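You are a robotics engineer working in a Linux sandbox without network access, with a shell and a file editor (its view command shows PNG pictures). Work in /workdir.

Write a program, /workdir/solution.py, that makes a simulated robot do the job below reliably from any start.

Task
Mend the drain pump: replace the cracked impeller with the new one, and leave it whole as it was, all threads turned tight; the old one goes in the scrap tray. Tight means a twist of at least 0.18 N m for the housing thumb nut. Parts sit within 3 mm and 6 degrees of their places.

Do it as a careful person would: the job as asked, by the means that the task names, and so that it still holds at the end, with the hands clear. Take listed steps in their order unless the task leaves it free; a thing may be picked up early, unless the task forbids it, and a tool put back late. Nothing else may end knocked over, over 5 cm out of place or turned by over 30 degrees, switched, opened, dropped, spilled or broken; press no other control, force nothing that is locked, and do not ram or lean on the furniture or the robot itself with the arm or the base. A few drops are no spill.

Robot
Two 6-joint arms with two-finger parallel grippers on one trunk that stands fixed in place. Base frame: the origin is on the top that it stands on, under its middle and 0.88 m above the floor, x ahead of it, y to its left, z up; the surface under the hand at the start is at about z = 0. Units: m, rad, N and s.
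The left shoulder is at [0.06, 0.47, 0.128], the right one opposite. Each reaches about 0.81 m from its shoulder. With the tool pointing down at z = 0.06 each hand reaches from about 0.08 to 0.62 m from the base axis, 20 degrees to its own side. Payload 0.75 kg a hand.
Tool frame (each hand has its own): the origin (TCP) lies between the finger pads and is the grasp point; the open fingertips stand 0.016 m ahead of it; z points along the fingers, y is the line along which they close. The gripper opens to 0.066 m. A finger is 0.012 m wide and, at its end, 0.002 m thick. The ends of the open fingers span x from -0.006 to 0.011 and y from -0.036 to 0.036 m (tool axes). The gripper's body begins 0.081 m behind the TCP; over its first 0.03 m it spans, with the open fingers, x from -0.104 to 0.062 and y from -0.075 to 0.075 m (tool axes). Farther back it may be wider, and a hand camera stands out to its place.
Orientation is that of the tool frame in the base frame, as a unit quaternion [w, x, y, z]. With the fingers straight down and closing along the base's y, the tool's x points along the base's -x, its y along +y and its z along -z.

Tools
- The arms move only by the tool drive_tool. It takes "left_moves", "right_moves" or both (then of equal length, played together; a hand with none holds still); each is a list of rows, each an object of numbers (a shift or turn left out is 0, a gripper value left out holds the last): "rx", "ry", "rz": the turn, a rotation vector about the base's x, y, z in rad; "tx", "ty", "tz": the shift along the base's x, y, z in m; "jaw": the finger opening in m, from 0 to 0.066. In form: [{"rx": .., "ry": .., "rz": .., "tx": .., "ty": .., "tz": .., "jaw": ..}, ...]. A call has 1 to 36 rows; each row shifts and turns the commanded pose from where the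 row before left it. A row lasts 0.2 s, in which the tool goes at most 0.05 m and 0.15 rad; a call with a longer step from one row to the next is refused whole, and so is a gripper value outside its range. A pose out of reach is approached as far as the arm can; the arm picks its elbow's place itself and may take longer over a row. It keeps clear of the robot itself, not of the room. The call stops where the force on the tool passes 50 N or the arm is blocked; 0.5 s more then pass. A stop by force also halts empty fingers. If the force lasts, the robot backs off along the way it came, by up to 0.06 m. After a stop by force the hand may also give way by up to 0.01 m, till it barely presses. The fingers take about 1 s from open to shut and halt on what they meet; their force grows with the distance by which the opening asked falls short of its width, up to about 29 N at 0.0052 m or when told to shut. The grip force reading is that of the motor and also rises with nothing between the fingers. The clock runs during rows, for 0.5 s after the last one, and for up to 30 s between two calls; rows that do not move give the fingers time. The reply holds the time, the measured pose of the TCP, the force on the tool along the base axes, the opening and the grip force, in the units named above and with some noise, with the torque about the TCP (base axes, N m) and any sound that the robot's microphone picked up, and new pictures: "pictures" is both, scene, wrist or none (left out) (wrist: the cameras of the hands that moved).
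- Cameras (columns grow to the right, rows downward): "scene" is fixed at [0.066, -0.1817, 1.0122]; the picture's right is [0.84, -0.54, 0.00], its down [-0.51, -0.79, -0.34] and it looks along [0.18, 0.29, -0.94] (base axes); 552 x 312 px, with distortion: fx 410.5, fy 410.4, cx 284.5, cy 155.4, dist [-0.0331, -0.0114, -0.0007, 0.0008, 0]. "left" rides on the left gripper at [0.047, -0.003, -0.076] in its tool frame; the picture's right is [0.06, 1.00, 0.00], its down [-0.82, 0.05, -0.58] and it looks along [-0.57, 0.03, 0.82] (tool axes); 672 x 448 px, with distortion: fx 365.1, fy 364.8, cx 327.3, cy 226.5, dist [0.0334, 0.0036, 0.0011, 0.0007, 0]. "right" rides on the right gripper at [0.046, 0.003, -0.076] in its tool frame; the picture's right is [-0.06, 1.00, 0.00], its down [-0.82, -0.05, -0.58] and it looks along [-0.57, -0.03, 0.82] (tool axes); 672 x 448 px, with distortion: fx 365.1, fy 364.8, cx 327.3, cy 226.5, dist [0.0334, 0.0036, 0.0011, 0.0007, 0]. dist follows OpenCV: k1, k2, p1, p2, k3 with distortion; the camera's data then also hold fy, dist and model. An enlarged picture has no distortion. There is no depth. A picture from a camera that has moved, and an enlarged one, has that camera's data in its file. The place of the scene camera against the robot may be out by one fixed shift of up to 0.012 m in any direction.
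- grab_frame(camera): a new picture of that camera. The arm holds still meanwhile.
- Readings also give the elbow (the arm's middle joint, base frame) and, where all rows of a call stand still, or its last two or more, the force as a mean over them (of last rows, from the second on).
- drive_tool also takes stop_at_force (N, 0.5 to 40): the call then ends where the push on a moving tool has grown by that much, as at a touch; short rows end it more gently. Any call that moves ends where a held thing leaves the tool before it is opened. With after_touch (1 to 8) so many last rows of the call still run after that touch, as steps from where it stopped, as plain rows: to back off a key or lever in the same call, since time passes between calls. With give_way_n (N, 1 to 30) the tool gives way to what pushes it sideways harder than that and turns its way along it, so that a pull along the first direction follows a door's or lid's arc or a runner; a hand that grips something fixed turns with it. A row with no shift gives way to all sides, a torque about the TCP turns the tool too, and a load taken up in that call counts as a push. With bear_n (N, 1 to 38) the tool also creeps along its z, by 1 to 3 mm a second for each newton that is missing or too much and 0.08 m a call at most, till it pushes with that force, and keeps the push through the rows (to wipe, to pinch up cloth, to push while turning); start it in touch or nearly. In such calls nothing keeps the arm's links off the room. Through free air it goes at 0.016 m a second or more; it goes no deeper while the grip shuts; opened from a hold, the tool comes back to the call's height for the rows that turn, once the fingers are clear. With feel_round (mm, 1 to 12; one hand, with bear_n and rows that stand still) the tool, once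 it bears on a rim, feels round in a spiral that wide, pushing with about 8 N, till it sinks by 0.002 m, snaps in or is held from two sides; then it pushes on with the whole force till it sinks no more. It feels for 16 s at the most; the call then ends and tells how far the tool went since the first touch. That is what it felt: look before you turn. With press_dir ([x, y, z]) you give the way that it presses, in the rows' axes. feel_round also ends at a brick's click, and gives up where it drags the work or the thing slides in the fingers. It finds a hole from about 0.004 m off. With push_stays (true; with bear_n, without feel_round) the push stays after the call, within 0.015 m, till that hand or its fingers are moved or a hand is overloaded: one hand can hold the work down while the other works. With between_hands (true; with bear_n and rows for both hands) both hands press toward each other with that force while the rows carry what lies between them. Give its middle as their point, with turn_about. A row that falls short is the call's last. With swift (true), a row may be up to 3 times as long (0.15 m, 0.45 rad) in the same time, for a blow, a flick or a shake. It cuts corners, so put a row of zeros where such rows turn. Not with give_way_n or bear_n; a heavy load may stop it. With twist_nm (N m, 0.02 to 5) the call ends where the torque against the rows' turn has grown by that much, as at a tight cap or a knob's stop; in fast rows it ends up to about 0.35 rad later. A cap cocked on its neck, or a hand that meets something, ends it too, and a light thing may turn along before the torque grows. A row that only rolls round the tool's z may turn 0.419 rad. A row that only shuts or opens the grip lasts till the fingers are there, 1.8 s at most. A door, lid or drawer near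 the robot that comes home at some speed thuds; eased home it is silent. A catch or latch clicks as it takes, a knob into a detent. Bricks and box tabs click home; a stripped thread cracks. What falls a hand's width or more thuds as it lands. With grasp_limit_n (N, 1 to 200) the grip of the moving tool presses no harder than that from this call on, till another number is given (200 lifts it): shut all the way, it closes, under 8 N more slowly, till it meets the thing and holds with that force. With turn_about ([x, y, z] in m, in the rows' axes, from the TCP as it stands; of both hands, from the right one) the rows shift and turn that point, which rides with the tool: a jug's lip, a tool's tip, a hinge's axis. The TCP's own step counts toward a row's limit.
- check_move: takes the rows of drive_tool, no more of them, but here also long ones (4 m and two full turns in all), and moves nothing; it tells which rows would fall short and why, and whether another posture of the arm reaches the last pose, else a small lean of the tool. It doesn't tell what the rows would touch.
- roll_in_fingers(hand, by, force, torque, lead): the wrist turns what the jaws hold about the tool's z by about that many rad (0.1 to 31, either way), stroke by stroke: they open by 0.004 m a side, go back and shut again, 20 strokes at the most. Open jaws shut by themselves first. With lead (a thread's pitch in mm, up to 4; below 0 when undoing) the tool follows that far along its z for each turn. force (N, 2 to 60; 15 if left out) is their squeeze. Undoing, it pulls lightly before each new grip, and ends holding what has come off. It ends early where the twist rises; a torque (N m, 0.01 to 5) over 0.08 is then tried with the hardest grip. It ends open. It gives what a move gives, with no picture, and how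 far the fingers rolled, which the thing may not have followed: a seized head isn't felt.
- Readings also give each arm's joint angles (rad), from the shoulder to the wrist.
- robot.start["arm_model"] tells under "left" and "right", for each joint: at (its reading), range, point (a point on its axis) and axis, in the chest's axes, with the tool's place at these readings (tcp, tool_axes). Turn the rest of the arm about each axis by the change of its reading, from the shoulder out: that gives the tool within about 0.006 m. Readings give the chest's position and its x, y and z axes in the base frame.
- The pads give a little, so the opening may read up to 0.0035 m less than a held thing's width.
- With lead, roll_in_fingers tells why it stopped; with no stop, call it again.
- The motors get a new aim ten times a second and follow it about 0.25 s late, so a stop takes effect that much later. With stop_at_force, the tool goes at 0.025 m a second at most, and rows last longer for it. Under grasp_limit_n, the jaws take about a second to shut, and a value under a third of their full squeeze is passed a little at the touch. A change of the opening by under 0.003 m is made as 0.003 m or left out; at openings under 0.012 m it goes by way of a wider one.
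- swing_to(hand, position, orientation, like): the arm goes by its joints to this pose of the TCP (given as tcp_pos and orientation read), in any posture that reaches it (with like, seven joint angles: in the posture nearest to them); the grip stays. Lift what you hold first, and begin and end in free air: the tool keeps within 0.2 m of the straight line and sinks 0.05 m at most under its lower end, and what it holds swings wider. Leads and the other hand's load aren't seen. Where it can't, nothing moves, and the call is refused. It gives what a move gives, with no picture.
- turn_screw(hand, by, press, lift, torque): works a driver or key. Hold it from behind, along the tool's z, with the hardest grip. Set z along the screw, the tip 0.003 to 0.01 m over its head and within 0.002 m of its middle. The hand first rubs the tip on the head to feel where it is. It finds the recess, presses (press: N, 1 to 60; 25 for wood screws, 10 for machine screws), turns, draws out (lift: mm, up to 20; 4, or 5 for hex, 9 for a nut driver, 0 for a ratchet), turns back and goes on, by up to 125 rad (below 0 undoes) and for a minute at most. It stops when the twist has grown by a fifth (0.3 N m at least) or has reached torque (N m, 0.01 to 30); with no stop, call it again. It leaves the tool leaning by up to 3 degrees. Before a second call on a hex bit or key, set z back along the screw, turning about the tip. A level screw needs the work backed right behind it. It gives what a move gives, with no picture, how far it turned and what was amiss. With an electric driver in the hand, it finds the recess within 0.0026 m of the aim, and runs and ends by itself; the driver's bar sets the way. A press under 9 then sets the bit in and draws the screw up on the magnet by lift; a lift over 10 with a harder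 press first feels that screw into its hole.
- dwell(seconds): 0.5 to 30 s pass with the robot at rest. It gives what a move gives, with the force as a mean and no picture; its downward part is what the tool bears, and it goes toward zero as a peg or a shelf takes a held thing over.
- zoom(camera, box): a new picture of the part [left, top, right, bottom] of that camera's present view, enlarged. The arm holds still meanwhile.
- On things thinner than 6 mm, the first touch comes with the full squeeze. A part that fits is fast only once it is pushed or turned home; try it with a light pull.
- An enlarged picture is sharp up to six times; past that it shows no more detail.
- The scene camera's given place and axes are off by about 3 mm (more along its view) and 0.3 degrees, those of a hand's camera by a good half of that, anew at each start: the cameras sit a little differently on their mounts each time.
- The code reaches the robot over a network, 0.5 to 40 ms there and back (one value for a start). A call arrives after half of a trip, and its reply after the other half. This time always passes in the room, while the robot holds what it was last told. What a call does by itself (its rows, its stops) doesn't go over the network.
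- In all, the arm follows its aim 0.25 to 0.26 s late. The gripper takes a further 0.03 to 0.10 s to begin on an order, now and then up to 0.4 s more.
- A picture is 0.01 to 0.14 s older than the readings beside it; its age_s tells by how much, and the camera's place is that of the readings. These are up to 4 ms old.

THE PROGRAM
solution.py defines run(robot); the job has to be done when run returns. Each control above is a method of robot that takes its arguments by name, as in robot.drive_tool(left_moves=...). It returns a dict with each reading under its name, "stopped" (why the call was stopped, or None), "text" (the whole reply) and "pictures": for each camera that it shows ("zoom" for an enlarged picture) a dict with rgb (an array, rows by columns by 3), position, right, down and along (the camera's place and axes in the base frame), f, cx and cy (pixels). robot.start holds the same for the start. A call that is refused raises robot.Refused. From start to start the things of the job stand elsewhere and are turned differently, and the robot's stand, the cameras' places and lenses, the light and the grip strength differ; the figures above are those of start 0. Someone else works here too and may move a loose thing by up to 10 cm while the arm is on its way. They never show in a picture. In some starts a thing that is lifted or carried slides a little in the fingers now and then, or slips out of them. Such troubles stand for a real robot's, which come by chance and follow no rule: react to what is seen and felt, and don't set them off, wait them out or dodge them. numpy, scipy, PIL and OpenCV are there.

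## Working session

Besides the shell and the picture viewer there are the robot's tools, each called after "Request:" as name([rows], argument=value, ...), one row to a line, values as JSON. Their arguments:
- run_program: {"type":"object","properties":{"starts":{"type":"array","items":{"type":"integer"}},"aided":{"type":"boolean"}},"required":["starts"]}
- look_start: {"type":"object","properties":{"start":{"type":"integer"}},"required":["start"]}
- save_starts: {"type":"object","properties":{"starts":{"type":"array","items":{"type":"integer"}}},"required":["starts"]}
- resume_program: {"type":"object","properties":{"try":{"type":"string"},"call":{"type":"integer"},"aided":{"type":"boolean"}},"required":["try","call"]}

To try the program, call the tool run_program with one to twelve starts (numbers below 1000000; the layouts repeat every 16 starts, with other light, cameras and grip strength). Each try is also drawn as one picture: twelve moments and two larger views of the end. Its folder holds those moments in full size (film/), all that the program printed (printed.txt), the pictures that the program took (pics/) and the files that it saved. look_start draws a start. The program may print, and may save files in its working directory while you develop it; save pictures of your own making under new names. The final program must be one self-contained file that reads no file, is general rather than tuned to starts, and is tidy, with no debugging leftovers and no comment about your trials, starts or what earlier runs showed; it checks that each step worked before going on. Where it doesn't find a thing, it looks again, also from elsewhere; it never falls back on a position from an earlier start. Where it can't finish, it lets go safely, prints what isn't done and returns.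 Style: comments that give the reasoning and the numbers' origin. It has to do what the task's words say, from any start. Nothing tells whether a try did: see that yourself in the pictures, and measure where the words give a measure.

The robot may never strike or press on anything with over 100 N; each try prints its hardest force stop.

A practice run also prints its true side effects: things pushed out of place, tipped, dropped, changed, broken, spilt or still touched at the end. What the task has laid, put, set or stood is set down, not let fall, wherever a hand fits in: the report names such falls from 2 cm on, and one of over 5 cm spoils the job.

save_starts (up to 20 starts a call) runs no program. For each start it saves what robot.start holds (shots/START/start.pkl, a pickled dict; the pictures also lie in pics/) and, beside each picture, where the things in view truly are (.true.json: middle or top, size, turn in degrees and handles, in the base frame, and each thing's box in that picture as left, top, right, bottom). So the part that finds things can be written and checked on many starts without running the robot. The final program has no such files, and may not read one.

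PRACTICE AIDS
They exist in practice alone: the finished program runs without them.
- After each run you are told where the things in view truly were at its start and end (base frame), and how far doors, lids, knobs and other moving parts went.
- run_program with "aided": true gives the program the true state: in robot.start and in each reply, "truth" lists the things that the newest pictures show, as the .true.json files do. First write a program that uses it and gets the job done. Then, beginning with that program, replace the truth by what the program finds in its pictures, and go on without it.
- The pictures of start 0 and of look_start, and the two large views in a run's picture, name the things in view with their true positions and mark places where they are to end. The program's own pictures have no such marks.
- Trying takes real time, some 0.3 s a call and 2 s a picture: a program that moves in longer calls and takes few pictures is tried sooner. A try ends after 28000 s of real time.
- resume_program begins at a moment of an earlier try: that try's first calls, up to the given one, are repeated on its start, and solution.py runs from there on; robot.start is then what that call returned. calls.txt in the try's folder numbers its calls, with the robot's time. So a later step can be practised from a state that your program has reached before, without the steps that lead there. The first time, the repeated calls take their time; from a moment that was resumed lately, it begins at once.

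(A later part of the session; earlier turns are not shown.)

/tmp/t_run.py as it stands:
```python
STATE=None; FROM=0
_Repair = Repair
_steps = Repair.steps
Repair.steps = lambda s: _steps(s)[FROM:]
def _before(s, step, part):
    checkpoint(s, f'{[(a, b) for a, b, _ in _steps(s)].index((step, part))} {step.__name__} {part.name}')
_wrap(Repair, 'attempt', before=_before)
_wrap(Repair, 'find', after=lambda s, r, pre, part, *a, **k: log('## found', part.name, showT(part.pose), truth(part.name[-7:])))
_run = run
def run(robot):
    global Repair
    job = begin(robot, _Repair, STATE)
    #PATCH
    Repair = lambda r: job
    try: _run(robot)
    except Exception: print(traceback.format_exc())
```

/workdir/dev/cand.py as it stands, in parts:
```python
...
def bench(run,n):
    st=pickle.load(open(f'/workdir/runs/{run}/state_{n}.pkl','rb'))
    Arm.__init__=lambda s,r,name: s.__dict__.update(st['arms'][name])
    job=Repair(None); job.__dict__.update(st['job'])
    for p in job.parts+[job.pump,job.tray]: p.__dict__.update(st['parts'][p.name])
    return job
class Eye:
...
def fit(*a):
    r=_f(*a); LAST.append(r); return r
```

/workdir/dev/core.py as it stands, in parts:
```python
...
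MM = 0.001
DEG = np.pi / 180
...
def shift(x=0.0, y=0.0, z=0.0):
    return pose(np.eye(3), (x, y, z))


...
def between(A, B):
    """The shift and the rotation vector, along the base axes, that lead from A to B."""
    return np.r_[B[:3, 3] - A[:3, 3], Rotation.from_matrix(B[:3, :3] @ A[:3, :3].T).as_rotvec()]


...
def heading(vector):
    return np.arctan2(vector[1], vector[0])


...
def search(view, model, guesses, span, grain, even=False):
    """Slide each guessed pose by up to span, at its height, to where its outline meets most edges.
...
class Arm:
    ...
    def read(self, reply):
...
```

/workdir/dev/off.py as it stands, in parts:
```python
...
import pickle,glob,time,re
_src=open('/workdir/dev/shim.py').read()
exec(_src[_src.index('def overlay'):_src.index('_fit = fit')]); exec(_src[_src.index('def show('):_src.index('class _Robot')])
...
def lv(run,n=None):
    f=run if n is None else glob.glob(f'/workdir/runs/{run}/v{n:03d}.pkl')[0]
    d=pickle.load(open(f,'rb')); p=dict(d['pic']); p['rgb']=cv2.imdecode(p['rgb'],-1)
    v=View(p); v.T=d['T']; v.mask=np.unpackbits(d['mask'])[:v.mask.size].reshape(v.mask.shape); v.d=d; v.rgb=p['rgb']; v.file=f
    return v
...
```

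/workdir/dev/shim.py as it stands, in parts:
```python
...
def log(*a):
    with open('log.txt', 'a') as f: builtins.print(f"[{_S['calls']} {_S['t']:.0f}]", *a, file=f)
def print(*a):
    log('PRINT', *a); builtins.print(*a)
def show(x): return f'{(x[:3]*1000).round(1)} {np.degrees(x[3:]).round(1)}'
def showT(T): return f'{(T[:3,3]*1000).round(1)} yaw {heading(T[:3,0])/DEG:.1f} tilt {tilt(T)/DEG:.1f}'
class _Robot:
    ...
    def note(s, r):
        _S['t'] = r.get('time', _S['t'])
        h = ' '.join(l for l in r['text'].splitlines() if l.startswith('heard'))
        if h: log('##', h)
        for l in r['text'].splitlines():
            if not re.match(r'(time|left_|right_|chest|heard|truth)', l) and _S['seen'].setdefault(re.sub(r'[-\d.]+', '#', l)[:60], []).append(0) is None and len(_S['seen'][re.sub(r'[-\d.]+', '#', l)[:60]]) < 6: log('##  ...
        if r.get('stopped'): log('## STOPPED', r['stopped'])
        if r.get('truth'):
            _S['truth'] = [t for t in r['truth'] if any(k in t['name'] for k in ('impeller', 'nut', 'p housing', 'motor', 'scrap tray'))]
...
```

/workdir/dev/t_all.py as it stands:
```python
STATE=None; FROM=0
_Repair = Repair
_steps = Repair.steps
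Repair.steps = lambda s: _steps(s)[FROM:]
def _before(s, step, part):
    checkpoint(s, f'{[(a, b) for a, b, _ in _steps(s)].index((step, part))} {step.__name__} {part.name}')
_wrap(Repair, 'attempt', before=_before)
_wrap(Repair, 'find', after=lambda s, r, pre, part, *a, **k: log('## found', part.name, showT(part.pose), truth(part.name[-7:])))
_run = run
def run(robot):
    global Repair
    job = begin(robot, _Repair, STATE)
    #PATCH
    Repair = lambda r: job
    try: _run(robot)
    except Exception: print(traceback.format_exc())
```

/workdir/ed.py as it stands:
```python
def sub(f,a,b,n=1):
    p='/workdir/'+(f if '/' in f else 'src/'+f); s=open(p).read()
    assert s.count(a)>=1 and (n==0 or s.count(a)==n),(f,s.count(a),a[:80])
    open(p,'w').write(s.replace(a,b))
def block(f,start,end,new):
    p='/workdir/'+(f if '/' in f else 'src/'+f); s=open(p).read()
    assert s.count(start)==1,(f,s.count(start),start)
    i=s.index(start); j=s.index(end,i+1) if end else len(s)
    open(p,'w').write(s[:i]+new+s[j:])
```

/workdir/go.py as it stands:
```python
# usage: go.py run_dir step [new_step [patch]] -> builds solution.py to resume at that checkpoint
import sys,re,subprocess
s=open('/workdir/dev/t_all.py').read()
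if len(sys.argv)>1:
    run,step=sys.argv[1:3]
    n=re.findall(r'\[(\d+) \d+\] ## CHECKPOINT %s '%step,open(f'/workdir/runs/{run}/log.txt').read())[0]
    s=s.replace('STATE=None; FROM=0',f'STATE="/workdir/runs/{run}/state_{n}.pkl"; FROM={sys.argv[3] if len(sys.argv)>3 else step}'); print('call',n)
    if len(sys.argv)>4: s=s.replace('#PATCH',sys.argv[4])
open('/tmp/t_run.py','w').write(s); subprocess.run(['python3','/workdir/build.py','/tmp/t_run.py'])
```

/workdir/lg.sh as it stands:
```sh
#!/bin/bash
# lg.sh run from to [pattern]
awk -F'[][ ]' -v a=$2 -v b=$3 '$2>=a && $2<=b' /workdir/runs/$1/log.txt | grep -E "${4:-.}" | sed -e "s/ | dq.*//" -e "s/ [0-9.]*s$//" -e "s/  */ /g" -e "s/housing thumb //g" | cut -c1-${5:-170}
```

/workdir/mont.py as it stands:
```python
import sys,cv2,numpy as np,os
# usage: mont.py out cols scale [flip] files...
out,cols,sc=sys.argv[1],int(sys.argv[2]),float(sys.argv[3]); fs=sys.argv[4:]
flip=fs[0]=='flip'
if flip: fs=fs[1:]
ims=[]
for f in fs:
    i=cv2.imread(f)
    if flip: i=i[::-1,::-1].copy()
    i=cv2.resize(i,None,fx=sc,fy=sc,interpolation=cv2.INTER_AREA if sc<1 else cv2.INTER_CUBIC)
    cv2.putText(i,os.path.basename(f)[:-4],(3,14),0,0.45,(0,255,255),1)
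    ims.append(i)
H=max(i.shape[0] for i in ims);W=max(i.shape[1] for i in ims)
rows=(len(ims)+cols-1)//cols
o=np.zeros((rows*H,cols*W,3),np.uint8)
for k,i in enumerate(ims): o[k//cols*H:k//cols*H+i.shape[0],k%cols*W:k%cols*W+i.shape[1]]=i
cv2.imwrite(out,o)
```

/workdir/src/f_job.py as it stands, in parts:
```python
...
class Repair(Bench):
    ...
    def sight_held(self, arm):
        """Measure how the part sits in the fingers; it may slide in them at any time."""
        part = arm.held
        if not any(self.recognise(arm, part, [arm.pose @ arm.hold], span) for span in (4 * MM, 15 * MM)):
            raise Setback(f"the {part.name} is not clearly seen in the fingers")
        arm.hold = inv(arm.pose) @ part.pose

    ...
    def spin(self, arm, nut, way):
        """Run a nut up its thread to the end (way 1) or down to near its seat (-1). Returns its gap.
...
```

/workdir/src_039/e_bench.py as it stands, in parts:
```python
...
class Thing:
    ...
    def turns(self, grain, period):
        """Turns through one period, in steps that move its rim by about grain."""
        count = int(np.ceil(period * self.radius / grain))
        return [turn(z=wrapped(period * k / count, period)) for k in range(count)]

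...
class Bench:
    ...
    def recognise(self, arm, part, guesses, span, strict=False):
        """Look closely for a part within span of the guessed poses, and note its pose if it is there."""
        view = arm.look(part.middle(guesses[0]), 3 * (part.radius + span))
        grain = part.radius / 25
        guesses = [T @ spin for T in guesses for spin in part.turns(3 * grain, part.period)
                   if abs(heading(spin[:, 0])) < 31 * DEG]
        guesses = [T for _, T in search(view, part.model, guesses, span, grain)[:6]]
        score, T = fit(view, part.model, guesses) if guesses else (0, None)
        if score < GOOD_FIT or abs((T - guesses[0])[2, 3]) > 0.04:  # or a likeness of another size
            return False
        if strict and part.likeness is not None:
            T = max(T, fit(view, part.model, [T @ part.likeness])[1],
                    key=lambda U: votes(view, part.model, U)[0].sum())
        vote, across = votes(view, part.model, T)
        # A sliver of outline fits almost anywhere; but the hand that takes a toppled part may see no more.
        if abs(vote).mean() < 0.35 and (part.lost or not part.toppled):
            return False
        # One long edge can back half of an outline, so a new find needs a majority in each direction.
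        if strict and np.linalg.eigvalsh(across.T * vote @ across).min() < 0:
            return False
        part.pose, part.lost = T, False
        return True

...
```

View /tmp/m.png

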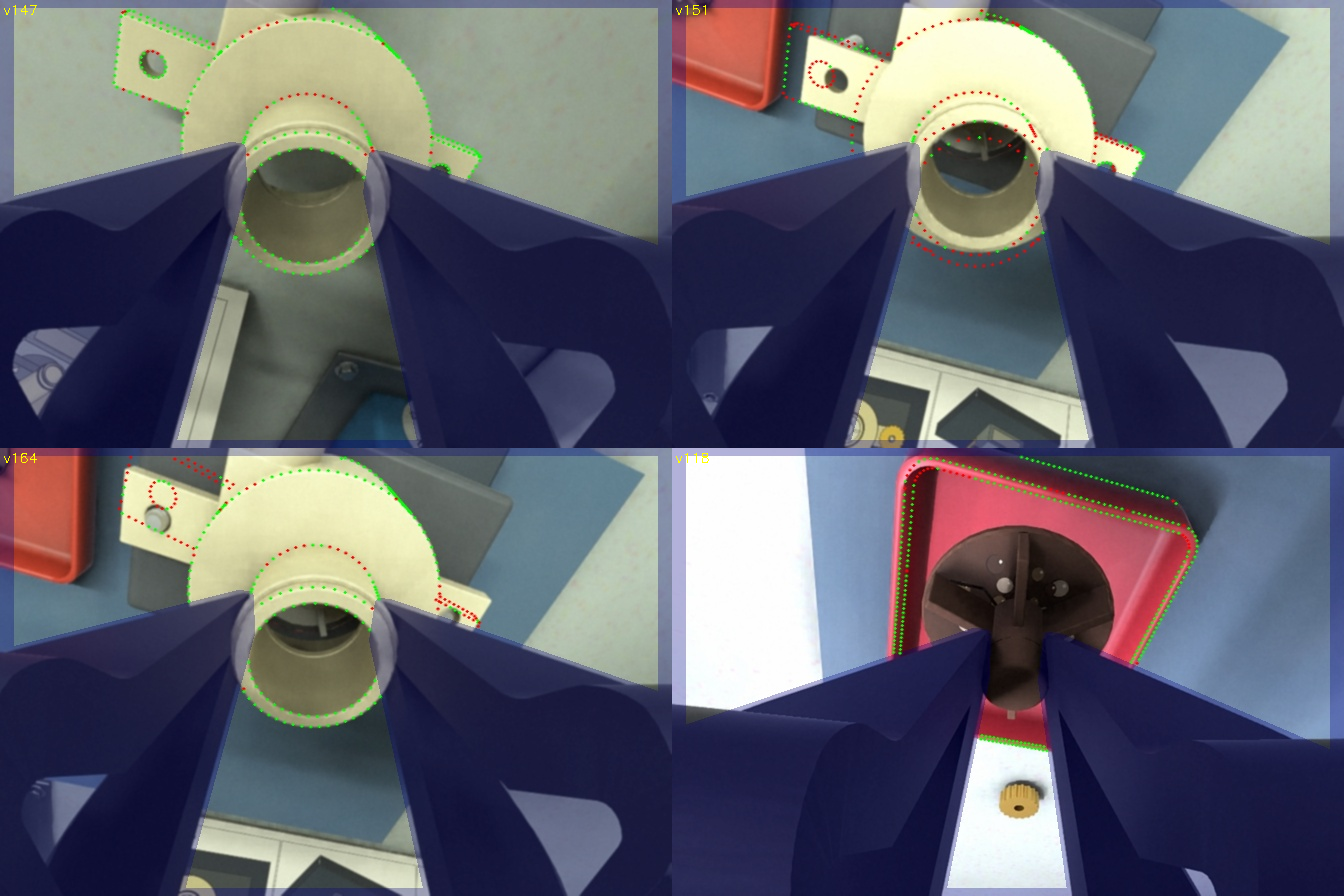

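```bash
cd /workdir && python3 - <<'E'
from ed import *
sub('e_bench.py','''        guesses = [T @ spin for T in guesses for spin in part.turns(3 * grain, part.period)
                   if abs(heading(spin[:, 0])) < 31 * DEG]
        guesses = [T for _, T in search(view, part.model, guesses, span, grain)[:6]]
        score, T = fit(view, part.model, guesses) if guesses else (0, None)
''','''        turned = [T @ spin for T in guesses for spin in part.turns(3 * grain, part.period)
                  if abs(heading(spin[:, 0])) < 31 * DEG]
        found = [T for _, T in search(view, part.model, turned, span, grain)[:6]]
        score, T = fit(view, part.model, guesses[:1] + found)
''')
sub('f_job.py','''        part = arm.held
        if not any(self.recognise(arm, part, [arm.pose @ arm.hold], span) for span in (4 * MM, 15 * MM)):
''','''        part = arm.held
        guesses = [arm.pose @ shift(z=slid * MM) @ arm.hold for slid in (0, 4, 8, 12, -4)]
        if not (self.recognise(arm, part, guesses[:1], 4 * MM) or self.recognise(arm, part, guesses, 15 * MM)):
''')
E
python3 build.py && cat > /tmp/h.py <<'E'
exec(open('/workdir/dev/cand.py').read())
job=bench('039_start64',690)
for prev,n in ((147,150),(147,151),(159,164)):
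    a,v=lv('039_start64',prev),lv('039_start64',n)
    g=v.T@inv(a.T)@a.d['fitT']
    for gs,span in (([g],4*MM),([shift(z=-s*MM)@g for s in (0,4,8,12,-4)],15*MM)):
        ok=job.recognise(Eye(v),job.housing,gs,span)
        print(n,ok,round(LAST[-1][0],2),showT(LAST[-1][1]),'from guess',show(between(g,LAST[-1][1])))
E
python3 /tmp/h.py
# score statistics of accepted fits that precede a '## hold' or '## gap'
python3 - <<'E'
import re,glob,collections,numpy as np
S=collections.defaultdict(list)
for f in sorted(glob.glob('/workdir/runs/039_*/log.txt')+glob.glob('/workdir/runs/027_*/log.txt')):
    L=open(f).read().splitlines()
    for a,b in zip(L,L[1:]):
        m=re.search(r'fit (v\d+) (\w+) ([\d.]+).*?(flat|level)? [\d.]+s$',a)
        if not m: continue
        kind='hold' if '## hold' in b else 'gap' if '## gap' in b else 'err' if ' err ' in b else 'other'
        if float(m[3])>=0.52: S[m[2],kind,m[4]].append((float(m[3]),f.split('/')[3],m[1]))
for k,v in sorted(S.items(),key=str):
    v.sort(); print(k,len(v),np.percentile([x[0] for x in v],[5,50]).round(2),v[:4])
E
```

```text
1481 lines
150 False 0.4 [249.4  57.5 124. ] yaw 2.0 tilt 3.3 from guess [ 2.8 -1.4 -2.5] [-0.5 -3.2  1.6]
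150 True 0.84 [251.7  60.2 117.9] yaw 2.8 tilt 6.6 from guess [ 5.1  1.4 -8.5] [ 1.7 -6.4  2.5]
151 False 0.42 [249.5  57.5 124. ] yaw 1.9 tilt 3.4 from guess [ 2.9 -1.4 -2.4] [-0.6 -3.2  1.5]
151 True 0.82 [251.7  60.2 117.9] yaw 2.8 tilt 6.6 from guess [ 5.1  1.4 -8.5] [ 1.7 -6.4  2.5]
164 True 0.89 [246.7  58.7 103.3] yaw 0.5 tilt 1.9 from guess [ 0.  0. -0.] [ 0. -0.  0.]
164 True 0.89 [246.7  58.7 103.3] yaw 0.5 tilt 1.9 from guess [ 0.  0. -0.] [ 0. -0.  0.]
('housing', 'hold', None) 97 [0.81 0.89] [(0.67, '039_start67', 'v154'), (0.68, '039_start64', 'v164'), (0.68, '039_start67', 'v158'), (0.74, '039_start67', 'v171')]
('housing', 'other', None) 147 [0.83 0.9 ] [(0.8, '039_start71', 'v151'), (0.81, '027_start62', 'v162'), (0.82, '027_start56', 'v165'), (0.82, '039_start71', 'v149')]
('imp', 'hold', None) 125 [0.66 0.73] [(0.57, '027_start62', 'v134'), (0.61, '039_start64', 'v123'), (0.64, '039_start71', 'v130'), (0.64, '039_start71', 'v133')]
('imp', 'other', None) 218 [0.74 0.87] [(0.58, '039_start66', 'v013'), (0.6, '027_start50', 'v014'), (0.71, '039_start74', 'v118'), (0.72, '039_start71', 'v128')]
('nut', 'gap', None) 894 [0.87 0.93] [(0.83, '027_start48', 'v294'), (0.84, '027_start48', 'v306'), (0.84, '039_start71', 'v038'), (0.84, '039_start71', 'v043')]
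('nut', 'hold', None) 151 [0.85 0.93] [(0.82, '039_start74', 'v181'), (0.83, '039_start66', 'v163'), (0.83, '039_start74', 'v226'), (0.84, '039_start73', 'v203')]
('nut', 'other', None) 287 [0.79 0.9 ] [(0.55, '039_start75', 'v224'), (0.6, '039_start75', 'v231'), (0.61, '039_start66', 'v203'), (0.62, '039_start64', 'v172')]
('pump', 'err', 'flat') 149 [0.68 0.87] [(0.62, '039_start65', 'v166'), (0.64, '039_start71', 'v159'), (0.64, '039_start71', 'v169'), (0.65, '039_start67', 'v172')]
('pump', 'err', 'level') 361 [0.66 0.85] [(0.57, '027_start53', 'v152'), (0.6, '027_start62', 'v181'), (0.6, '039_start72', 'v143'), (0.61, '027_start63', 'v143')]
('pump', 'err', None) 3189 [0.68 0.8 ] [(0.57, '027_start48', 'v239'), (0.57, '027_start62', 'v121'), (0.59, '027_start48', 'v131'), (0.59, '039_start68', 'v212')]
('pump', 'other', None) 72 [0.71 0.82] [(0.69, '027_start52', 'v005'), (0.69, '039_start71', 'v005'), (0.7, '039_start73', 'v005'), (0.71, '027_start55', 'v005')]
('tray', 'other', None) 173 [0.65 0.85] [(0.52, '039_start74', 'v267'), (0.55, '027_start48', 'v147'), (0.6, '027_start52', 'v247'), (0.61, '039_start65', 'v120')]
```

```bash
cd /workdir && python3 mont.py /tmp/m.png 3 0.7 runs/039_start67/v154.jpg runs/039_start66/v013.jpg runs/039_start75/v224.jpg runs/039_start74/v267.jpg runs/039_start65/v120.jpg runs/039_start68/v212.jpg runs/039_start72/v143.jpg runs/039_start65/v166.jpg runs/039_start64/v123.jpg; grep -A12 "fit v224" runs/039_start75/log.txt | grep -E "fit|##|PRINT" | cut -c1-120;  grep -A22 "fit v267" runs/039_start74/log.txt | grep -E "fit|##|PRINT" | cut -c1-120
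```

```text
[1037 1457]   fit v224 nut 0.55 [ 512.9 -179.8   24.3] yaw 7.7 tilt 37.5  0.1s
[1040 1462]   fit v225 nut 0.29 [ 512.6 -179.7   26.6] yaw 9.3 tilt 39.7  0.1s
[1044 1468]   fit v226 nut 0.28 [181.  -63.4  20.9] yaw -41.3 tilt 87.5  0.1s
[1045 1468]   fit v227 nut 0.41 [553.  -99.   -5.2] yaw -158.2 tilt 90.0  0.1s
[1046 1468]   fit v228 nut 0.43 [ 508.6 -142.2   33.1] yaw 14.8 tilt 89.9  0.1s
[1047 1468]   fit v229 nut 0.28 [186.5 -54.2  16.6] yaw 76.2 tilt 90.5  0.1s
[1048 1468]   fit v230 nut 0.38 [249.  -96.8  13.3] yaw 39.4 tilt 91.4  0.1s
[1049 1468]   fit v231 nut 0.60 [ 133.2 -243.9   23.7] yaw -28.4 tilt 10.1  0.1s
[1050 1468]   fit v232 nut 0.29 [557.9 -99.6  -3.7] yaw 31.1 tilt 111.5  0.1s
[1054 1477]   fit v234 nut 0.89 [ 134.1 -242.3   -8.3] yaw -1.8 tilt 0.2  0.1s
[1283 1788]   fit v267 tray 0.52 [221.2  32.9  12.2] yaw 0.9 tilt 1.7  0.1s
[1284 1788]   fit v268 tray 0.37 [ 565.1 -154.5  -20.5] yaw 1.6 tilt 4.1  0.1s
[1288 1792]   fit v270 tray 0.96 [ 238.4 -108.5   13.3] yaw 0.4 tilt 3.9  0.1s
[1291 1796]   fit v271 tray 0.63 [ 245.6 -107.9   12. ] yaw 2.4 tilt 2.9  0.1s
[1294 1800]   fit v272 tray 0.40 [ 334.2 -112.9   11.7] yaw -0.2 tilt 5.7  0.1s
[1295 1800]   fit v273 tray 0.41 [ 525.4 -151.6    8.8] yaw -90.4 tilt 2.7  0.1s
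[1299 1804]   fit v275 tray 0.85 [ 248.  -110.7   11.1] yaw 1.5 tilt 0.3  0.1s
[1302 1809]   fit v276 tray 0.90 [ 243.4 -108.9   11.9] yaw 2.4 tilt 0.9  0.1s
[1302 1809] ## found scrap tray [ 243.4 -108.9   11.9] yaw 2.4 tilt 0.9 []
[1303 1809]   fit v277 imp 0.89 [ 247.3 -106.5   14.6] yaw 29.6 tilt 0.3  0.1s
[1303 1809] PRINT The pump is mended.
```

View /tmp/m.png

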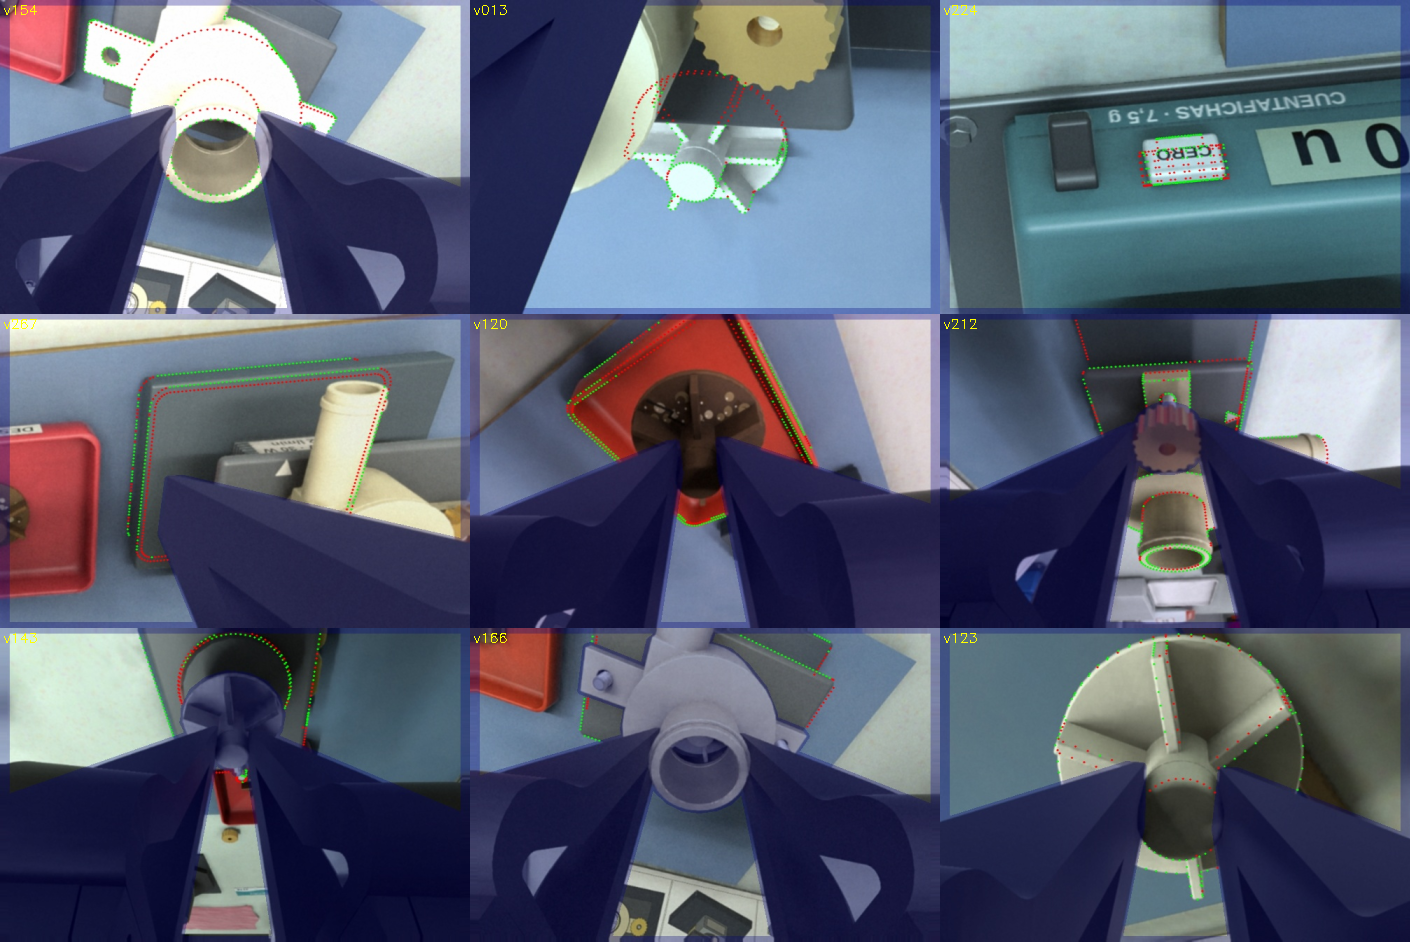

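```bash
cd /workdir && for r in 039_start66 027_start50 039_start68; do b=$(grep -m1 "CHECKPOINT 1" runs/$r/log.txt | sed 's/\[\([0-9]*\) .*/\1/'); echo $r; ./lg.sh $r 20 $b "fit|found" 120; done; for r in runs/039_*; do echo $r $(grep -m1 "CHECKPOINT 1" $r/log.txt | cut -c1-9) $(grep "CHECKPOINT 9" $r/log.txt | cut -c1-11) $(tail -1 $r/log.txt | cut -c1-11); done
```

```text
039_start66
[21 41] fit v008 pump 0.90 [236.5 70.4 83.5] yaw -1.1 tilt 1.7 
[25 46] fit v010 tray 0.84 [246.3 -72.8 5.3] yaw 0.6 tilt 2.1 
[29 52] fit v011 tray 0.86 [246.2 -73.7 5.5] yaw 0.6 tilt 1.4 
[29 52] ## found scrap tray [246.2 -73.7 5.5] yaw 0.6 tilt 1.4 []
[35 60] fit v013 imp 0.58 [329.7 91.5 1.1] yaw -0.1 tilt 0.2 
[38 66] fit v014 imp 0.89 [328. 88.9 3.7] yaw 0.1 tilt 0.2 
[38 66] ## found new impeller [328. 88.9 3.7] yaw 0.1 tilt 0.2 []
027_start50
[21 40] fit v008 pump 0.91 [236.5 70. 83.5] yaw -1.0 tilt 1.7 
[25 45] fit v010 tray 0.93 [246.3 -73.1 4.4] yaw 0.2 tilt 0.7 
[29 50] fit v011 tray 0.86 [245.5 -74. 5.5] yaw 0.3 tilt 1.6 
[29 50] ## found scrap tray [245.5 -74. 5.5] yaw 0.3 tilt 1.6 []
[35 59] fit v013 imp 0.23 [494.4 40.8 26.1] yaw 41.0 tilt 29.6 
[36 59] fit v014 imp 0.60 [328.7 90.4 1.5] yaw -0.4 tilt 0.3 
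[39 64] fit v015 imp 0.91 [327.9 88.6 3.4] yaw -0.2 tilt 0.3 
[39 64] ## found new impeller [327.9 88.6 3.4] yaw -0.2 tilt 0.3 []
039_start68
[22 40] fit v008 pump 0.84 [214.2 90.8 91.7] yaw -5.4 tilt 3.5 
[26 46] fit v010 tray 0.91 [227.9 -70.5 6.8] yaw 0.1 tilt 0.4 
[29 50] fit v011 tray 0.94 [230. -70.7 7.8] yaw -0.5 tilt 0.8 
[29 50] ## found scrap tray [230. -70.7 7.8] yaw -0.5 tilt 0.8 []
[35 58] fit v013 imp 0.90 [327.7 100. 4.7] yaw 10.9 tilt 0.2 
[38 64] fit v014 imp 0.81 [326.8 99.2 5.7] yaw 11.3 tilt 0.1 
[38 64] ## found new impeller [326.8 99.2 5.7] yaw 11.3 tilt 0.1 []
runs/039_start64 [38 66] # [1303 1802] [1319 1823]
runs/039_start65 [39 65] # [1241 1724] [1258 1746]
runs/039_start66 [38 66] # [1270 1748] [1286 1769]
runs/039_start67 [38 66] # [1214 1691] [1230 1712]
runs/039_start68 [38 64] # [1199 1677] [1215 1698]
runs/039_start69 [36 63] # [1302 1764] [1319 1786]
runs/039_start70 [36 64] # [1249 1722] [1265 1743]
runs/039_start71 [37 62] # [1215 1690] [1232 1712]
runs/039_start72 [40 66] # [1261 1742] [1278 1763]
runs/039_start73 [37 63] # [1172 1698] [1188 1719]
runs/039_start74 [39 65] # [1269 1770] [1307 1815]
runs/039_start75 [38 66] # [1285 1800] [1302 1822]
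```

```bash
cd /workdir && python3 - <<'E'
from ed import *
s=open('/workdir/dev/shim.py').read()
s=s.replace("r'(time|left_|right_|chest|heard|truth)'","r'(time|left_|right_|chest|heard|truth|taken|\\w+ joints allow|[\\d.]+ times)'")
open('/workdir/dev/shim.py','w').write(s)
E
rm -rf src_040; cp -r src src_040; python3 go.py; df -h /workdir | tail -1
```

```text
1597 lines
/dev/vda        252G   14G   68G  18% /
```

Request:
run_program(starts=[76,77,78,79,1600,2401,35202,48003,160004,320005,640006,800007])

```text
start 76: the program ran to its end; ended at 1724 s after 1219 calls; force stops 0; side effects: none; picture: runs/040_start76/film.png
truly, at the start (base frame, m): pump housing middle [0.248, 0.046, 0.118], turned -94.0 degrees; new impeller middle [0.444, 0.207, 0.004], turned 71.0 degrees; housing thumb nut middle [0.272, 0.091, 0.101], turned -94.0 degrees; housing thumb nut middle [0.265, -0.002, 0.101], turned -94.0 degrees; cracked impeller middle [0.268, 0.044, 0.106], turned -94.0 degrees; drainer scrap top [0.271, -0.116, 0.009], turned -94.0 degrees; drain pump motor middle [0.268, 0.044, 0.057], turned -94.0 degrees; scrap tray middle [0.271, -0.116, 0.017], turned -94.0 degrees; drain pump work board middle [0.35, -0.002, -0.001], turned -94.0 degrees; order card middle [0.476, 0.009, 0.534], turned 176.0 degrees; sponge middle [0.48, -0.1, 0.549]; counter zero key middle [0.506, -0.222, 0.026], slid to -0.0 (shut 0.0, open 0.003); bag of socks middle [0.594, 0.174, 0.542]; clothes peg jaw middle [0.584, 0.031, 0.541], turned to -0.0 degrees (shut 0.0, open 16.0); token counter switch middle [0.496, -0.256, 0.022], turned to -0.0 degrees (shut 0.0, open 40.0); clothes peg middle [0.591, 0.026, 0.541], turned -98.0 degrees
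truly, at the end (base frame, m): pump housing middle [0.247, 0.045, 0.118], turned -94.0 degrees; housing thumb nut middle [0.271, 0.09, 0.101], turned -145.0 degrees; housing thumb nut middle [0.264, -0.004, 0.101], turned -163.0 degrees; cracked impeller middle [0.273, -0.115, 0.02], turned -122.0 degrees; drainer scrap top [0.271, -0.116, 0.009], turned -94.0 degrees; ticket printer switch middle [0.45, -0.543, 0.071], turned to 40.0 degrees (shut 0.0, open 40.0); print key middle [0.496, -0.504, 0.091], slid to -0.0 (shut 0.0, open 0.003); wash card middle [0.22, -0.544, -0.006], turned -179.0 degrees; wash card middle [0.35, -0.543, -0.006], turned -102.0 degrees; token counter switch middle [0.496, -0.256, 0.022], turned to -0.0 degrees (shut 0.0, open 40.0); ticket printer lid middle [0.571, -0.509, 0.094], turned to -0.0 degrees (shut 0.0, open 100.0); scrap tray middle [0.271, -0.116, 0.017], turned -94.0 degrees; counter zero key middle [0.506, -0.222, 0.026], slid to -0.0 (shut 0.0, open 0.003); ticket roll middle [0.571, -0.509, 0.056], turned 86.0 degrees; token counter weighing pan middle [0.585, -0.21, 0.078], slid to 0.0 (shut -0.002, open 0.024); drain pump motor middle [0.268, 0.043, 0.057], turned -94.0 degrees
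truly, parts that move: counter zero key slides from 0 (shut) to 3 (open) mm: -0 at the start, -0 to -0 on the way, -0 at the end; clothes peg jaw turns from 0 (shut) to 16 (open) degrees: -0 at the start, -0 to -0 on the way, -0 at the end; token counter switch turns from 0 (shut) to 40 (open) degrees: -0 at the start, -0 to -0 on the way, -0 at the end; ticket printer lid turns from 0 (shut) to 100 (open) degrees: -0 at the start, -0 to -0 on the way, -0 at the end; token counter weighing pan slides from -2 (shut) to 24 (open) mm: 0 at the start, 0 to 0 on the way, 0 at the end; sealer time dial turns from 0 (shut) to 180 (open) degrees: 60 at the start, 60 to 60 on the way, 60 at the end; ticket printer switch turns from 0 (shut) to 40 (open) degrees: 40 at the start, 40 to 40 on the way, 40 at the end; print key slides from 0 (shut) to 3 (open) mm: -0 at the start, -0 to -0 on the way, -0 at the end
The left thumb nut is down to 0.4 mm and took 0.37 N m.
The right thumb nut is down to 0.4 mm and took 0.29 N m.
The pump is mended.

start 77: the program ran to its end; ended at 1720 s after 1234 calls; force stops 0; side effects: none; picture: runs/040_start77/film.png
truly, at the start (base frame, m): pump housing middle [0.229, 0.024, 0.121], turned -95.0 degrees; new impeller middle [0.385, 0.152, 0.019], turned 73.0 degrees; housing thumb nut middle [0.253, 0.069, 0.103], turned -95.0 degrees; housing thumb nut middle [0.245, -0.025, 0.103], turned -95.0 degrees; cracked impeller middle [0.249, 0.022, 0.108], turned -95.0 degrees; drainer scrap top [0.251, -0.139, 0.012], turned -95.0 degrees; drain pump motor middle [0.249, 0.022, 0.06], turned -95.0 degrees; scrap tray middle [0.251, -0.139, 0.02], turned -95.0 degrees; drain pump work board middle [0.33, -0.025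, 0.002], turned -95.0 degrees; order card middle [0.457, -0.015, 0.537], turned 175.0 degrees; counter zero key middle [0.484, -0.246, 0.029], slid to -0.0 (shut 0.0, open 0.003); token counter switch middle [0.474, -0.281, 0.025], turned to -0.0 degrees (shut 0.0, open 40.0); token counter weighing pan middle [0.564, -0.235, 0.081], slid to 0.0 (shut -0.002, open 0.024); bag of socks middle [0.576, 0.149, 0.545]; drain pump leaflet middle [0.62, 0.13, 0.128], turned -96.0 degrees; peg tray middle [0.613, -0.003, 0.551], turned -95.0 degrees
truly, at the end (base frame, m): pump housing middle [0.228, 0.023, 0.12], turned -95.0 degrees; housing thumb nut middle [0.253, 0.069, 0.103], turned -146.0 degrees; housing thumb nut middle [0.245, -0.025, 0.103], turned -163.0 degrees; cracked impeller middle [0.252, -0.137, 0.023], turned -126.0 degrees; drainer scrap top [0.251, -0.139, 0.012], turned -95.0 degrees; print key middle [0.471, -0.528, 0.094], slid to -0.0 (shut 0.0, open 0.003); ticket printer switch middle [0.426, -0.567, 0.073], turned to 40.0 degrees (shut 0.0, open 40.0); wash card middle [0.326, -0.566, -0.004], turned -103.0 degrees; wash card middle [0.195, -0.566, -0.004], turned -180.0 degrees; token counter switch middle [0.474, -0.281, 0.025], turned to -0.0 degrees (shut 0.0, open 40.0); scrap tray middle [0.251, -0.139, 0.02], turned -95.0 degrees; counter zero key middle [0.484, -0.246, 0.029], slid to -0.0 (shut 0.0, open 0.003); ticket printer lid middle [0.546, -0.534, 0.096], turned to -0.0 degrees (shut 0.0, open 100.0); ticket roll middle [0.547, -0.534, 0.059], turned 85.0 degrees; token counter weighing pan middle [0.564, -0.235, 0.081], slid to 0.0 (shut -0.002, open 0.024); sealer time dial middle [0.578, 0.466, 0.023], turned to 120.0 degrees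 (shut 0.0, open 180.0)
truly, parts that move: counter zero key slides from 0 (shut) to 3 (open) mm: -0 at the start, -0 to -0 on the way, -0 at the end; token counter switch turns from 0 (shut) to 40 (open) degrees: -0 at the start, -0 to -0 on the way, -0 at the end; token counter weighing pan slides from -2 (shut) to 24 (open) mm: 0 at the start, 0 to 0 on the way, 0 at the end; ticket printer lid turns from 0 (shut) to 100 (open) degrees: -0 at the start, -0 to -0 on the way, -0 at the end; sealer time dial turns from 0 (shut) to 180 (open) degrees: 120 at the start, 120 to 120 on the way, 120 at the end; print key slides from 0 (shut) to 3 (open) mm: -0 at the start, -0 to -0 on the way, -0 at the end; ticket printer switch turns from 0 (shut) to 40 (open) degrees: 40 at the start, 40 to 40 on the way, 40 at the end; sealer arm turns from 0 (shut) to 20 (open) degrees: -0 at the start, -0 to -0 on the way, -0 at the end
The left thumb nut is down to -0.1 mm and took 0.40 N m.
The right thumb nut is down to 0.8 mm and took 0.32 N m.
The pump is mended.

start 78: the program ran to its end; ended at 1767 s after 1289 calls; force stops 0; side effects: none; picture: runs/040_start78/film.png
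truly, at the start (base frame, m): pump housing middle [0.227, 0.032, 0.121], turned -93.0 degrees; new impeller middle [0.356, -0.007, 0.02], turned 100.0 degrees; housing thumb nut middle [0.25, 0.078, 0.104], turned -93.0 degrees; housing thumb nut middle [0.244, -0.016, 0.104], turned -93.0 degrees; cracked impeller middle [0.247, 0.031, 0.109], turned -93.0 degrees; drainer scrap top [0.252, -0.13, 0.012], turned -93.0 degrees; drain pump motor middle [0.247, 0.031, 0.06], turned -93.0 degrees; scrap tray middle [0.252, -0.13, 0.021], turned -93.0 degrees; order card middle [0.455, -0.002, 0.537], turned 177.0 degrees; drain pump work board middle [0.329, -0.014, 0.002], turned -93.0 degrees; counter zero key middle [0.488, -0.232, 0.029], slid to -0.0 (shut 0.0, open 0.003); token counter switch middle [0.479, -0.267, 0.025], turned to -0.0 degrees (shut 0.0, open 40.0); bag of socks middle [0.575, 0.166, 0.544]; token counter weighing pan middle [0.567, -0.219, 0.081], slid to 0.0 (shut -0.002, open 0.024); drain pump leaflet middle [0.609, 0.139, 0.129], turned -93.0 degrees; peg tray middle [0.612, 0.013, 0.551], turned -93.0 degrees
truly, at the end (base frame, m): pump housing middle [0.226, 0.032, 0.121], turned -94.0 degrees; housing thumb nut middle [0.25, 0.078, 0.104], turned -143.0 degrees; housing thumb nut middle [0.244, -0.016, 0.104], turned -159.0 degrees; cracked impeller middle [0.252, -0.126, 0.024], turned -125.0 degrees; drainer scrap top [0.252, -0.13, 0.012], turned -93.0 degrees; print key middle [0.481, -0.515, 0.094], slid to -0.0 (shut 0.0, open 0.003); ticket printer switch middle [0.437, -0.554, 0.074], turned to 40.0 degrees (shut 0.0, open 40.0); wash card middle [0.337, -0.556, -0.003], turned -101.0 degrees; token counter switch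 middle [0.479, -0.267, 0.025], turned to -0.0 degrees (shut 0.0, open 40.0); wash card middle [0.206, -0.558, -0.003], turned -178.0 degrees; counter zero key middle [0.488, -0.232, 0.029], slid to -0.0 (shut 0.0, open 0.003); scrap tray middle [0.252, -0.13, 0.021], turned -93.0 degrees; ticket printer lid middle [0.556, -0.519, 0.097], turned to -0.0 degrees (shut 0.0, open 100.0); ticket roll middle [0.557, -0.519, 0.06], turned 87.0 degrees; token counter weighing pan middle [0.567, -0.219, 0.081], slid to 0.0 (shut -0.002, open 0.024); sealer time dial middle [0.566, 0.482, 0.023], turned to 120.0 degrees (shut 0.0, open 180.0)
truly, parts that move: counter zero key slides from 0 (shut) to 3 (open) mm: -0 at the start, -0 to -0 on the way, -0 at the end; token counter switch turns from 0 (shut) to 40 (open) degrees: -0 at the start, -0 to -0 on the way, -0 at the end; token counter weighing pan slides from -2 (shut) to 24 (open) mm: 0 at the start, 0 to 0 on the way, 0 at the end; ticket printer switch turns from 0 (shut) to 40 (open) degrees: 40 at the start, 40 to 40 on the way, 40 at the end; ticket printer lid turns from 0 (shut) to 100 (open) degrees: -0 at the start, -0 to -0 on the way, -0 at the end; sealer time dial turns from 0 (shut) to 180 (open) degrees: 120 at the start, 120 to 120 on the way, 120 at the end; print key slides from 0 (shut) to 3 (open) mm: -0 at the start, -0 to -0 on the way, -0 at the end; sealer arm turns from 0 (shut) to 20 (open) degrees: -0 at the start, -0 to -0 on the way, -0 at the end
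Setback: the new impeller is not where it was.
The left thumb nut is down to 0.2 mm and took 0.29 N m.
The right thumb nut is down to 0.7 mm and took 0.29 N m.
The pump is mended.

start 79: the program ran to its end; ended at 1685 s after 1175 calls; force stops 0; side effects: none; picture: runs/040_start79/film.png
truly, at the start (base frame, m): pump housing middle [0.233, 0.13, 0.117], turned -88.0 degrees; new impeller middle [0.364, 0.206, 0.016], turned -132.0 degrees; housing thumb nut middle [0.251, 0.178, 0.1], turned -88.0 degrees; housing thumb nut middle [0.255, 0.084, 0.1], turned -88.0 degrees; drainer scrap top [0.275, -0.028, 0.008], turned -88.0 degrees; large coin middle [0.471, -0.432, 0.537], turned 130.0 degrees; large coin middle [0.48, -0.469, 0.537], turned -175.0 degrees; large coin middle [0.473, -0.396, 0.537], turned 10.0 degrees; coin dish middle [0.488, -0.398, 0.538], turned -85.0 degrees; large coin middle [0.469, -0.365, 0.537], turned -78.0 degrees; small coin middle [0.511, -0.463, 0.537], turned 179.0 degrees; small coin middle [0.507, -0.433, 0.537], turned 144.0 degrees; small coin middle [0.503, -0.397, 0.537], turned -106.0 degrees; large coin middle [0.467, -0.33, 0.537], turned -72.0 degrees; large coin middle [0.506, -0.366, 0.537], turned -150.0 degrees; large coin middle [0.501, -0.332, 0.537], turned -100.0 degrees
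truly, at the end (base frame, m): pump housing middle [0.234, 0.13, 0.117], turned -88.0 degrees; housing thumb nut middle [0.252, 0.178, 0.1], turned -114.0 degrees; housing thumb nut middle [0.255, 0.084, 0.1], turned -72.0 degrees; cracked impeller middle [0.272, -0.027, 0.02], turned -57.0 degrees; drainer scrap top [0.275, -0.028, 0.008], turned -88.0 degrees; wash card middle [0.272, -0.459, -0.007], turned -173.0 degrees; wash card middle [0.401, -0.443, -0.007], turned -96.0 degrees; ticket printer switch middle [0.501, -0.431, 0.07], turned to 40.0 degrees (shut 0.0, open 40.0); print key middle [0.541, -0.388, 0.09], slid to -0.0 (shut 0.0, open 0.003); drain pump motor middle [0.253, 0.131, 0.056], turned -88.0 degrees; large coin middle [0.469, -0.365, 0.537], turned -78.0 degrees; large coin middle [0.473, -0.396, 0.537], turned 10.0 degrees; large coin middle [0.471, -0.432, 0.537], turned 130.0 degrees; large coin middle [0.467, -0.33, 0.537], turned -72.0 degrees; coin dish middle [0.488, -0.398, 0.538], turned -85.0 degrees; drain pump leaflet middle [0.602, 0.275, 0.125], turned -88.0 degrees
truly, parts that move: ticket printer switch turns from 0 (shut) to 40 (open) degrees: 40 at the start, 40 to 40 on the way, 40 at the end; print key slides from 0 (shut) to 3 (open) mm: -0 at the start, -0 to -0 on the way, -0 at the end; ticket printer lid turns from 0 (shut) to 100 (open) degrees: -0 at the start, -0 to -0 on the way, -0 at the end; counter zero key slides from 0 (shut) to 3 (open) mm: -0 at the start, -0 to -0 on the way, -0 at the end; token counter switch turns from 0 (shut) to 40 (open) degrees: -0 at the start, -0 to -0 on the way, -0 at the end; token counter weighing pan slides from -2 (shut) to 24 (open) mm: 0 at the start, 0 to 0 on the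 way, 0 at the end; sealer time dial turns from 0 (shut) to 180 (open) degrees: 120 at the start, 120 to 120 on the way, 120 at the end
The left thumb nut is down to -0.2 mm and took 0.34 N m.
The right thumb nut is down to 0.7 mm and took 0.36 N m.
The pump is mended.

start 1600: the program ran to its end; ended at 1808 s after 1342 calls; force stops 0; side effects: none; picture: runs/040_start1600/film.png
truly, at the start (base frame, m): pump housing middle [0.23, 0.055, 0.125], turned -90.0 degrees; new impeller middle [0.436, 0.214, 0.02], turned -155.0 degrees; housing thumb nut middle [0.25, 0.102, 0.108], turned -90.0 degrees; housing thumb nut middle [0.25, 0.008, 0.108], turned -90.0 degrees; drainer scrap top [0.265, -0.105, 0.016], turned -90.0 degrees; drain pump motor middle [0.25, 0.055, 0.064], turned -90.0 degrees; scrap tray middle [0.265, -0.105, 0.024], turned -90.0 degrees; sponge middle [0.459, -0.065, 0.556]; order card middle [0.46, 0.036, 0.541], turned -180.0 degrees; drain pump work board middle [0.335, 0.016, 0.006], turned -90.0 degrees; counter zero key middle [0.507, -0.192, 0.033], slid to -0.0 (shut 0.0, open 0.003); bag of socks middle [0.569, 0.211, 0.548]; clothes peg middle [0.549, 0.061, 0.548], turned -88.0 degrees; token counter switch middle [0.5, -0.227, 0.029], turned to -0.0 degrees (shut 0.0, open 40.0); ink pad middle [0.605, -0.083, 0.548], turned -88.0 degrees; drain pump leaflet middle [0.605, 0.186, 0.133], turned -90.0 degrees
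truly, at the end (base frame, m): pump housing middle [0.229, 0.055, 0.125], turned -90.0 degrees; housing thumb nut middle [0.25, 0.102, 0.108], turned -80.0 degrees; housing thumb nut middle [0.25, 0.008, 0.108], turned -179.0 degrees; cracked impeller middle [0.266, -0.104, 0.027], turned -118.0 degrees; drainer scrap top [0.265, -0.104, 0.016], turned -90.0 degrees; wash card middle [0.246, -0.535, 0.001], turned -175.0 degrees; ticket printer switch middle [0.475, -0.516, 0.078], turned to 40.0 degrees (shut 0.0, open 40.0); wash card middle [0.376, -0.524, 0.001], turned -98.0 degrees; print key middle [0.518, -0.474, 0.098], slid to -0.0 (shut 0.0, open 0.003); token counter switch middle [0.5, -0.227, 0.029], turned to -0.0 degrees (shut 0.0, open 40.0); scrap tray middle [0.265, -0.104, 0.024], turned -90.0 degrees; ticket printer lid middle [0.593, -0.474, 0.101], turned to -0.0 degrees (shut 0.0, open 100.0); sealer time dial middle [0.541, 0.526, 0.027], turned to 180.0 degrees (shut 0.0, open 180.0); ticket roll middle [0.594, -0.474, 0.063], turned 90.0 degrees; drain pump motor middle [0.25, 0.055, 0.064], turned -90.0 degrees; token counter weighing pan middle [0.585, -0.174, 0.085], slid to 0.0 (shut -0.002, open 0.024)
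truly, parts that move: counter zero key slides from 0 (shut) to 3 (open) mm: -0 at the start, -0 to -0 on the way, -0 at the end; token counter switch turns from 0 (shut) to 40 (open) degrees: -0 at the start, -0 to -0 on the way, -0 at the end; ticket printer lid turns from 0 (shut) to 100 (open) degrees: -0 at the start, -0 to -0 on the way, -0 at the end; token counter weighing pan slides from -2 (shut) to 24 (open) mm: 0 at the start, 0 to 0 on the way, 0 at the end; sealer time dial turns from 0 (shut) to 180 (open) degrees: 180 at the start, 180 to 180 on the way, 180 at the end; ticket printer switch turns from 0 (shut) to 40 (open) degrees: 40 at the start, 40 to 40 on the way, 40 at the end; print key slides from 0 (shut) to 3 (open) mm: -0 at the start, -0 to -0 on the way, -0 at the end; sealer arm turns from 0 (shut) to 20 (open) degrees: -0 at the start, -0 to -0 on the way, -0 at the end
The left thumb nut is down to 0.5 mm and took 0.33 N m.
The right thumb nut is down to 0.3 mm and took 0.34 N m.
The pump is mended.

start 2401: the program ran to its end; ended at 1723 s after 1235 calls; force stops 0; side effects: none; picture: runs/040_start2401/film.png
truly, at the start (base frame, m): pump housing middle [0.237, 0.058, 0.12], turned -92.0 degrees; new impeller middle [0.454, 0.19, 0.019], turned 131.0 degrees; housing thumb nut middle [0.26, 0.104, 0.103], turned -92.0 degrees; housing thumb nut middle [0.256, 0.01, 0.103], turned -92.0 degrees; cracked impeller middle [0.258, 0.057, 0.108], turned -92.0 degrees; drainer scrap top [0.266, -0.103, 0.011], turned -92.0 degrees; scrap tray middle [0.266, -0.103, 0.02], turned -92.0 degrees; drain pump motor middle [0.258, 0.057, 0.059], turned -92.0 degrees; sponge middle [0.473, -0.105, 0.551];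 drain pump work board middle [0.341, 0.014, 0.001], turned -92.0 degrees; order card middle [0.467, 0.028, 0.536], turned 178.0 degrees; counter zero key middle [0.504, -0.201, 0.028], slid to -0.0 (shut 0.0, open 0.003); bag of socks middle [0.583, 0.199, 0.543]; token counter switch middle [0.495, -0.236, 0.024], turned to -0.0 degrees (shut 0.0, open 40.0); drain pump leaflet middle [0.618, 0.172, 0.128], turned -92.0 degrees; token counter weighing pan middle [0.583, -0.187, 0.08], slid to 0.0 (shut -0.002, open 0.024)
truly, at the end (base frame, m): pump housing middle [0.236, 0.058, 0.12], turned -92.0 degrees; housing thumb nut middle [0.259, 0.104, 0.103], turned -61.0 degrees; housing thumb nut middle [0.255, 0.01, 0.103], turned -140.0 degrees; cracked impeller middle [0.267, -0.099, 0.023], turned -123.0 degrees; drainer scrap top [0.266, -0.103, 0.011], turned -92.0 degrees; wash card middle [0.228, -0.532, -0.004], turned -177.0 degrees; ticket printer switch middle [0.458, -0.524, 0.073], turned to 40.0 degrees (shut 0.0, open 40.0); print key middle [0.502, -0.484, 0.093], slid to -0.0 (shut 0.0, open 0.003); wash card middle [0.358, -0.528, -0.004], turned -100.0 degrees; large coin middle [0.434, -0.421, 0.54], turned -78.0 degrees; token counter switch middle [0.495, -0.236, 0.024], turned to -0.0 degrees (shut 0.0, open 40.0); large coin middle [0.433, -0.456, 0.54], turned -84.0 degrees; ticket printer lid middle [0.577, -0.487, 0.096], turned to -0.0 degrees (shut 0.0, open 100.0); large coin middle [0.433, -0.488, 0.54], turned 5.0 degrees; scrap tray middle [0.266, -0.103, 0.02], turned -92.0 degrees; large coin middle [0.468, -0.426, 0.54], turned -106.0 degrees
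truly, parts that move: counter zero key slides from 0 (shut) to 3 (open) mm: -0 at the start, -0 to -0 on the way, -0 at the end; token counter switch turns from 0 (shut) to 40 (open) degrees: -0 at the start, -0 to -0 on the way, -0 at the end; token counter weighing pan slides from -2 (shut) to 24 (open) mm: 0 at the start, 0 to 0 on the way, 0 at the end; ticket printer switch turns from 0 (shut) to 40 (open) degrees: 40 at the start, 40 to 40 on the way, 40 at the end; print key slides from 0 (shut) to 3 (open) mm: -0 at the start, -0 to -0 on the way, -0 at the end; ticket printer lid turns from 0 (shut) to 100 (open) degrees: -0 at the start, -0 to -0 on the way, -0 at the end; sealer time dial turns from 0 (shut) to 180 (open) degrees: 120 at the start, 120 to 120 on the way, 120 at the end
The left thumb nut is down to 0.8 mm and took 0.32 N m.
The right thumb nut is down to -0.1 mm and took 0.29 N m.
The pump is mended.

start 35202: the program ran to its end; ended at 1754 s after 1264 calls; force stops 0; side effects: none; picture: runs/040_start35202/film.png
truly, at the start (base frame, m): pump housing middle [0.21, 0.079, 0.119], turned -90.0 degrees; new impeller middle [0.327, 0.081, 0.018], turned -91.0 degrees; housing thumb nut middle [0.231, 0.126, 0.102], turned -90.0 degrees; housing thumb nut middle [0.23, 0.032, 0.102], turned -90.0 degrees; drainer scrap top [0.244, -0.081, 0.01], turned -90.0 degrees; large coin middle [0.431, -0.471, 0.539], turned 6.0 degrees; large coin middle [0.43, -0.439, 0.539], turned -82.0 degrees; coin dish middle [0.446, -0.473, 0.54], turned -89.0 degrees; large coin middle [0.43, -0.404, 0.539], turned -76.0 degrees; small coin middle [0.461, -0.473, 0.539], turned -110.0 degrees; large coin middle [0.466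, -0.442, 0.539], turned -154.0 degrees; small coin middle [0.464, -0.509, 0.539], turned 140.0 degrees; large coin middle [0.464, -0.408, 0.539], turned -104.0 degrees; ticket printer switch middle [0.451, -0.495, 0.072], turned to 40.0 degrees (shut 0.0, open 40.0); print key middle [0.494, -0.453, 0.093], slid to -0.0 (shut 0.0, open 0.003); wash card middle [0.351, -0.502, -0.005], turned -98.0 degrees
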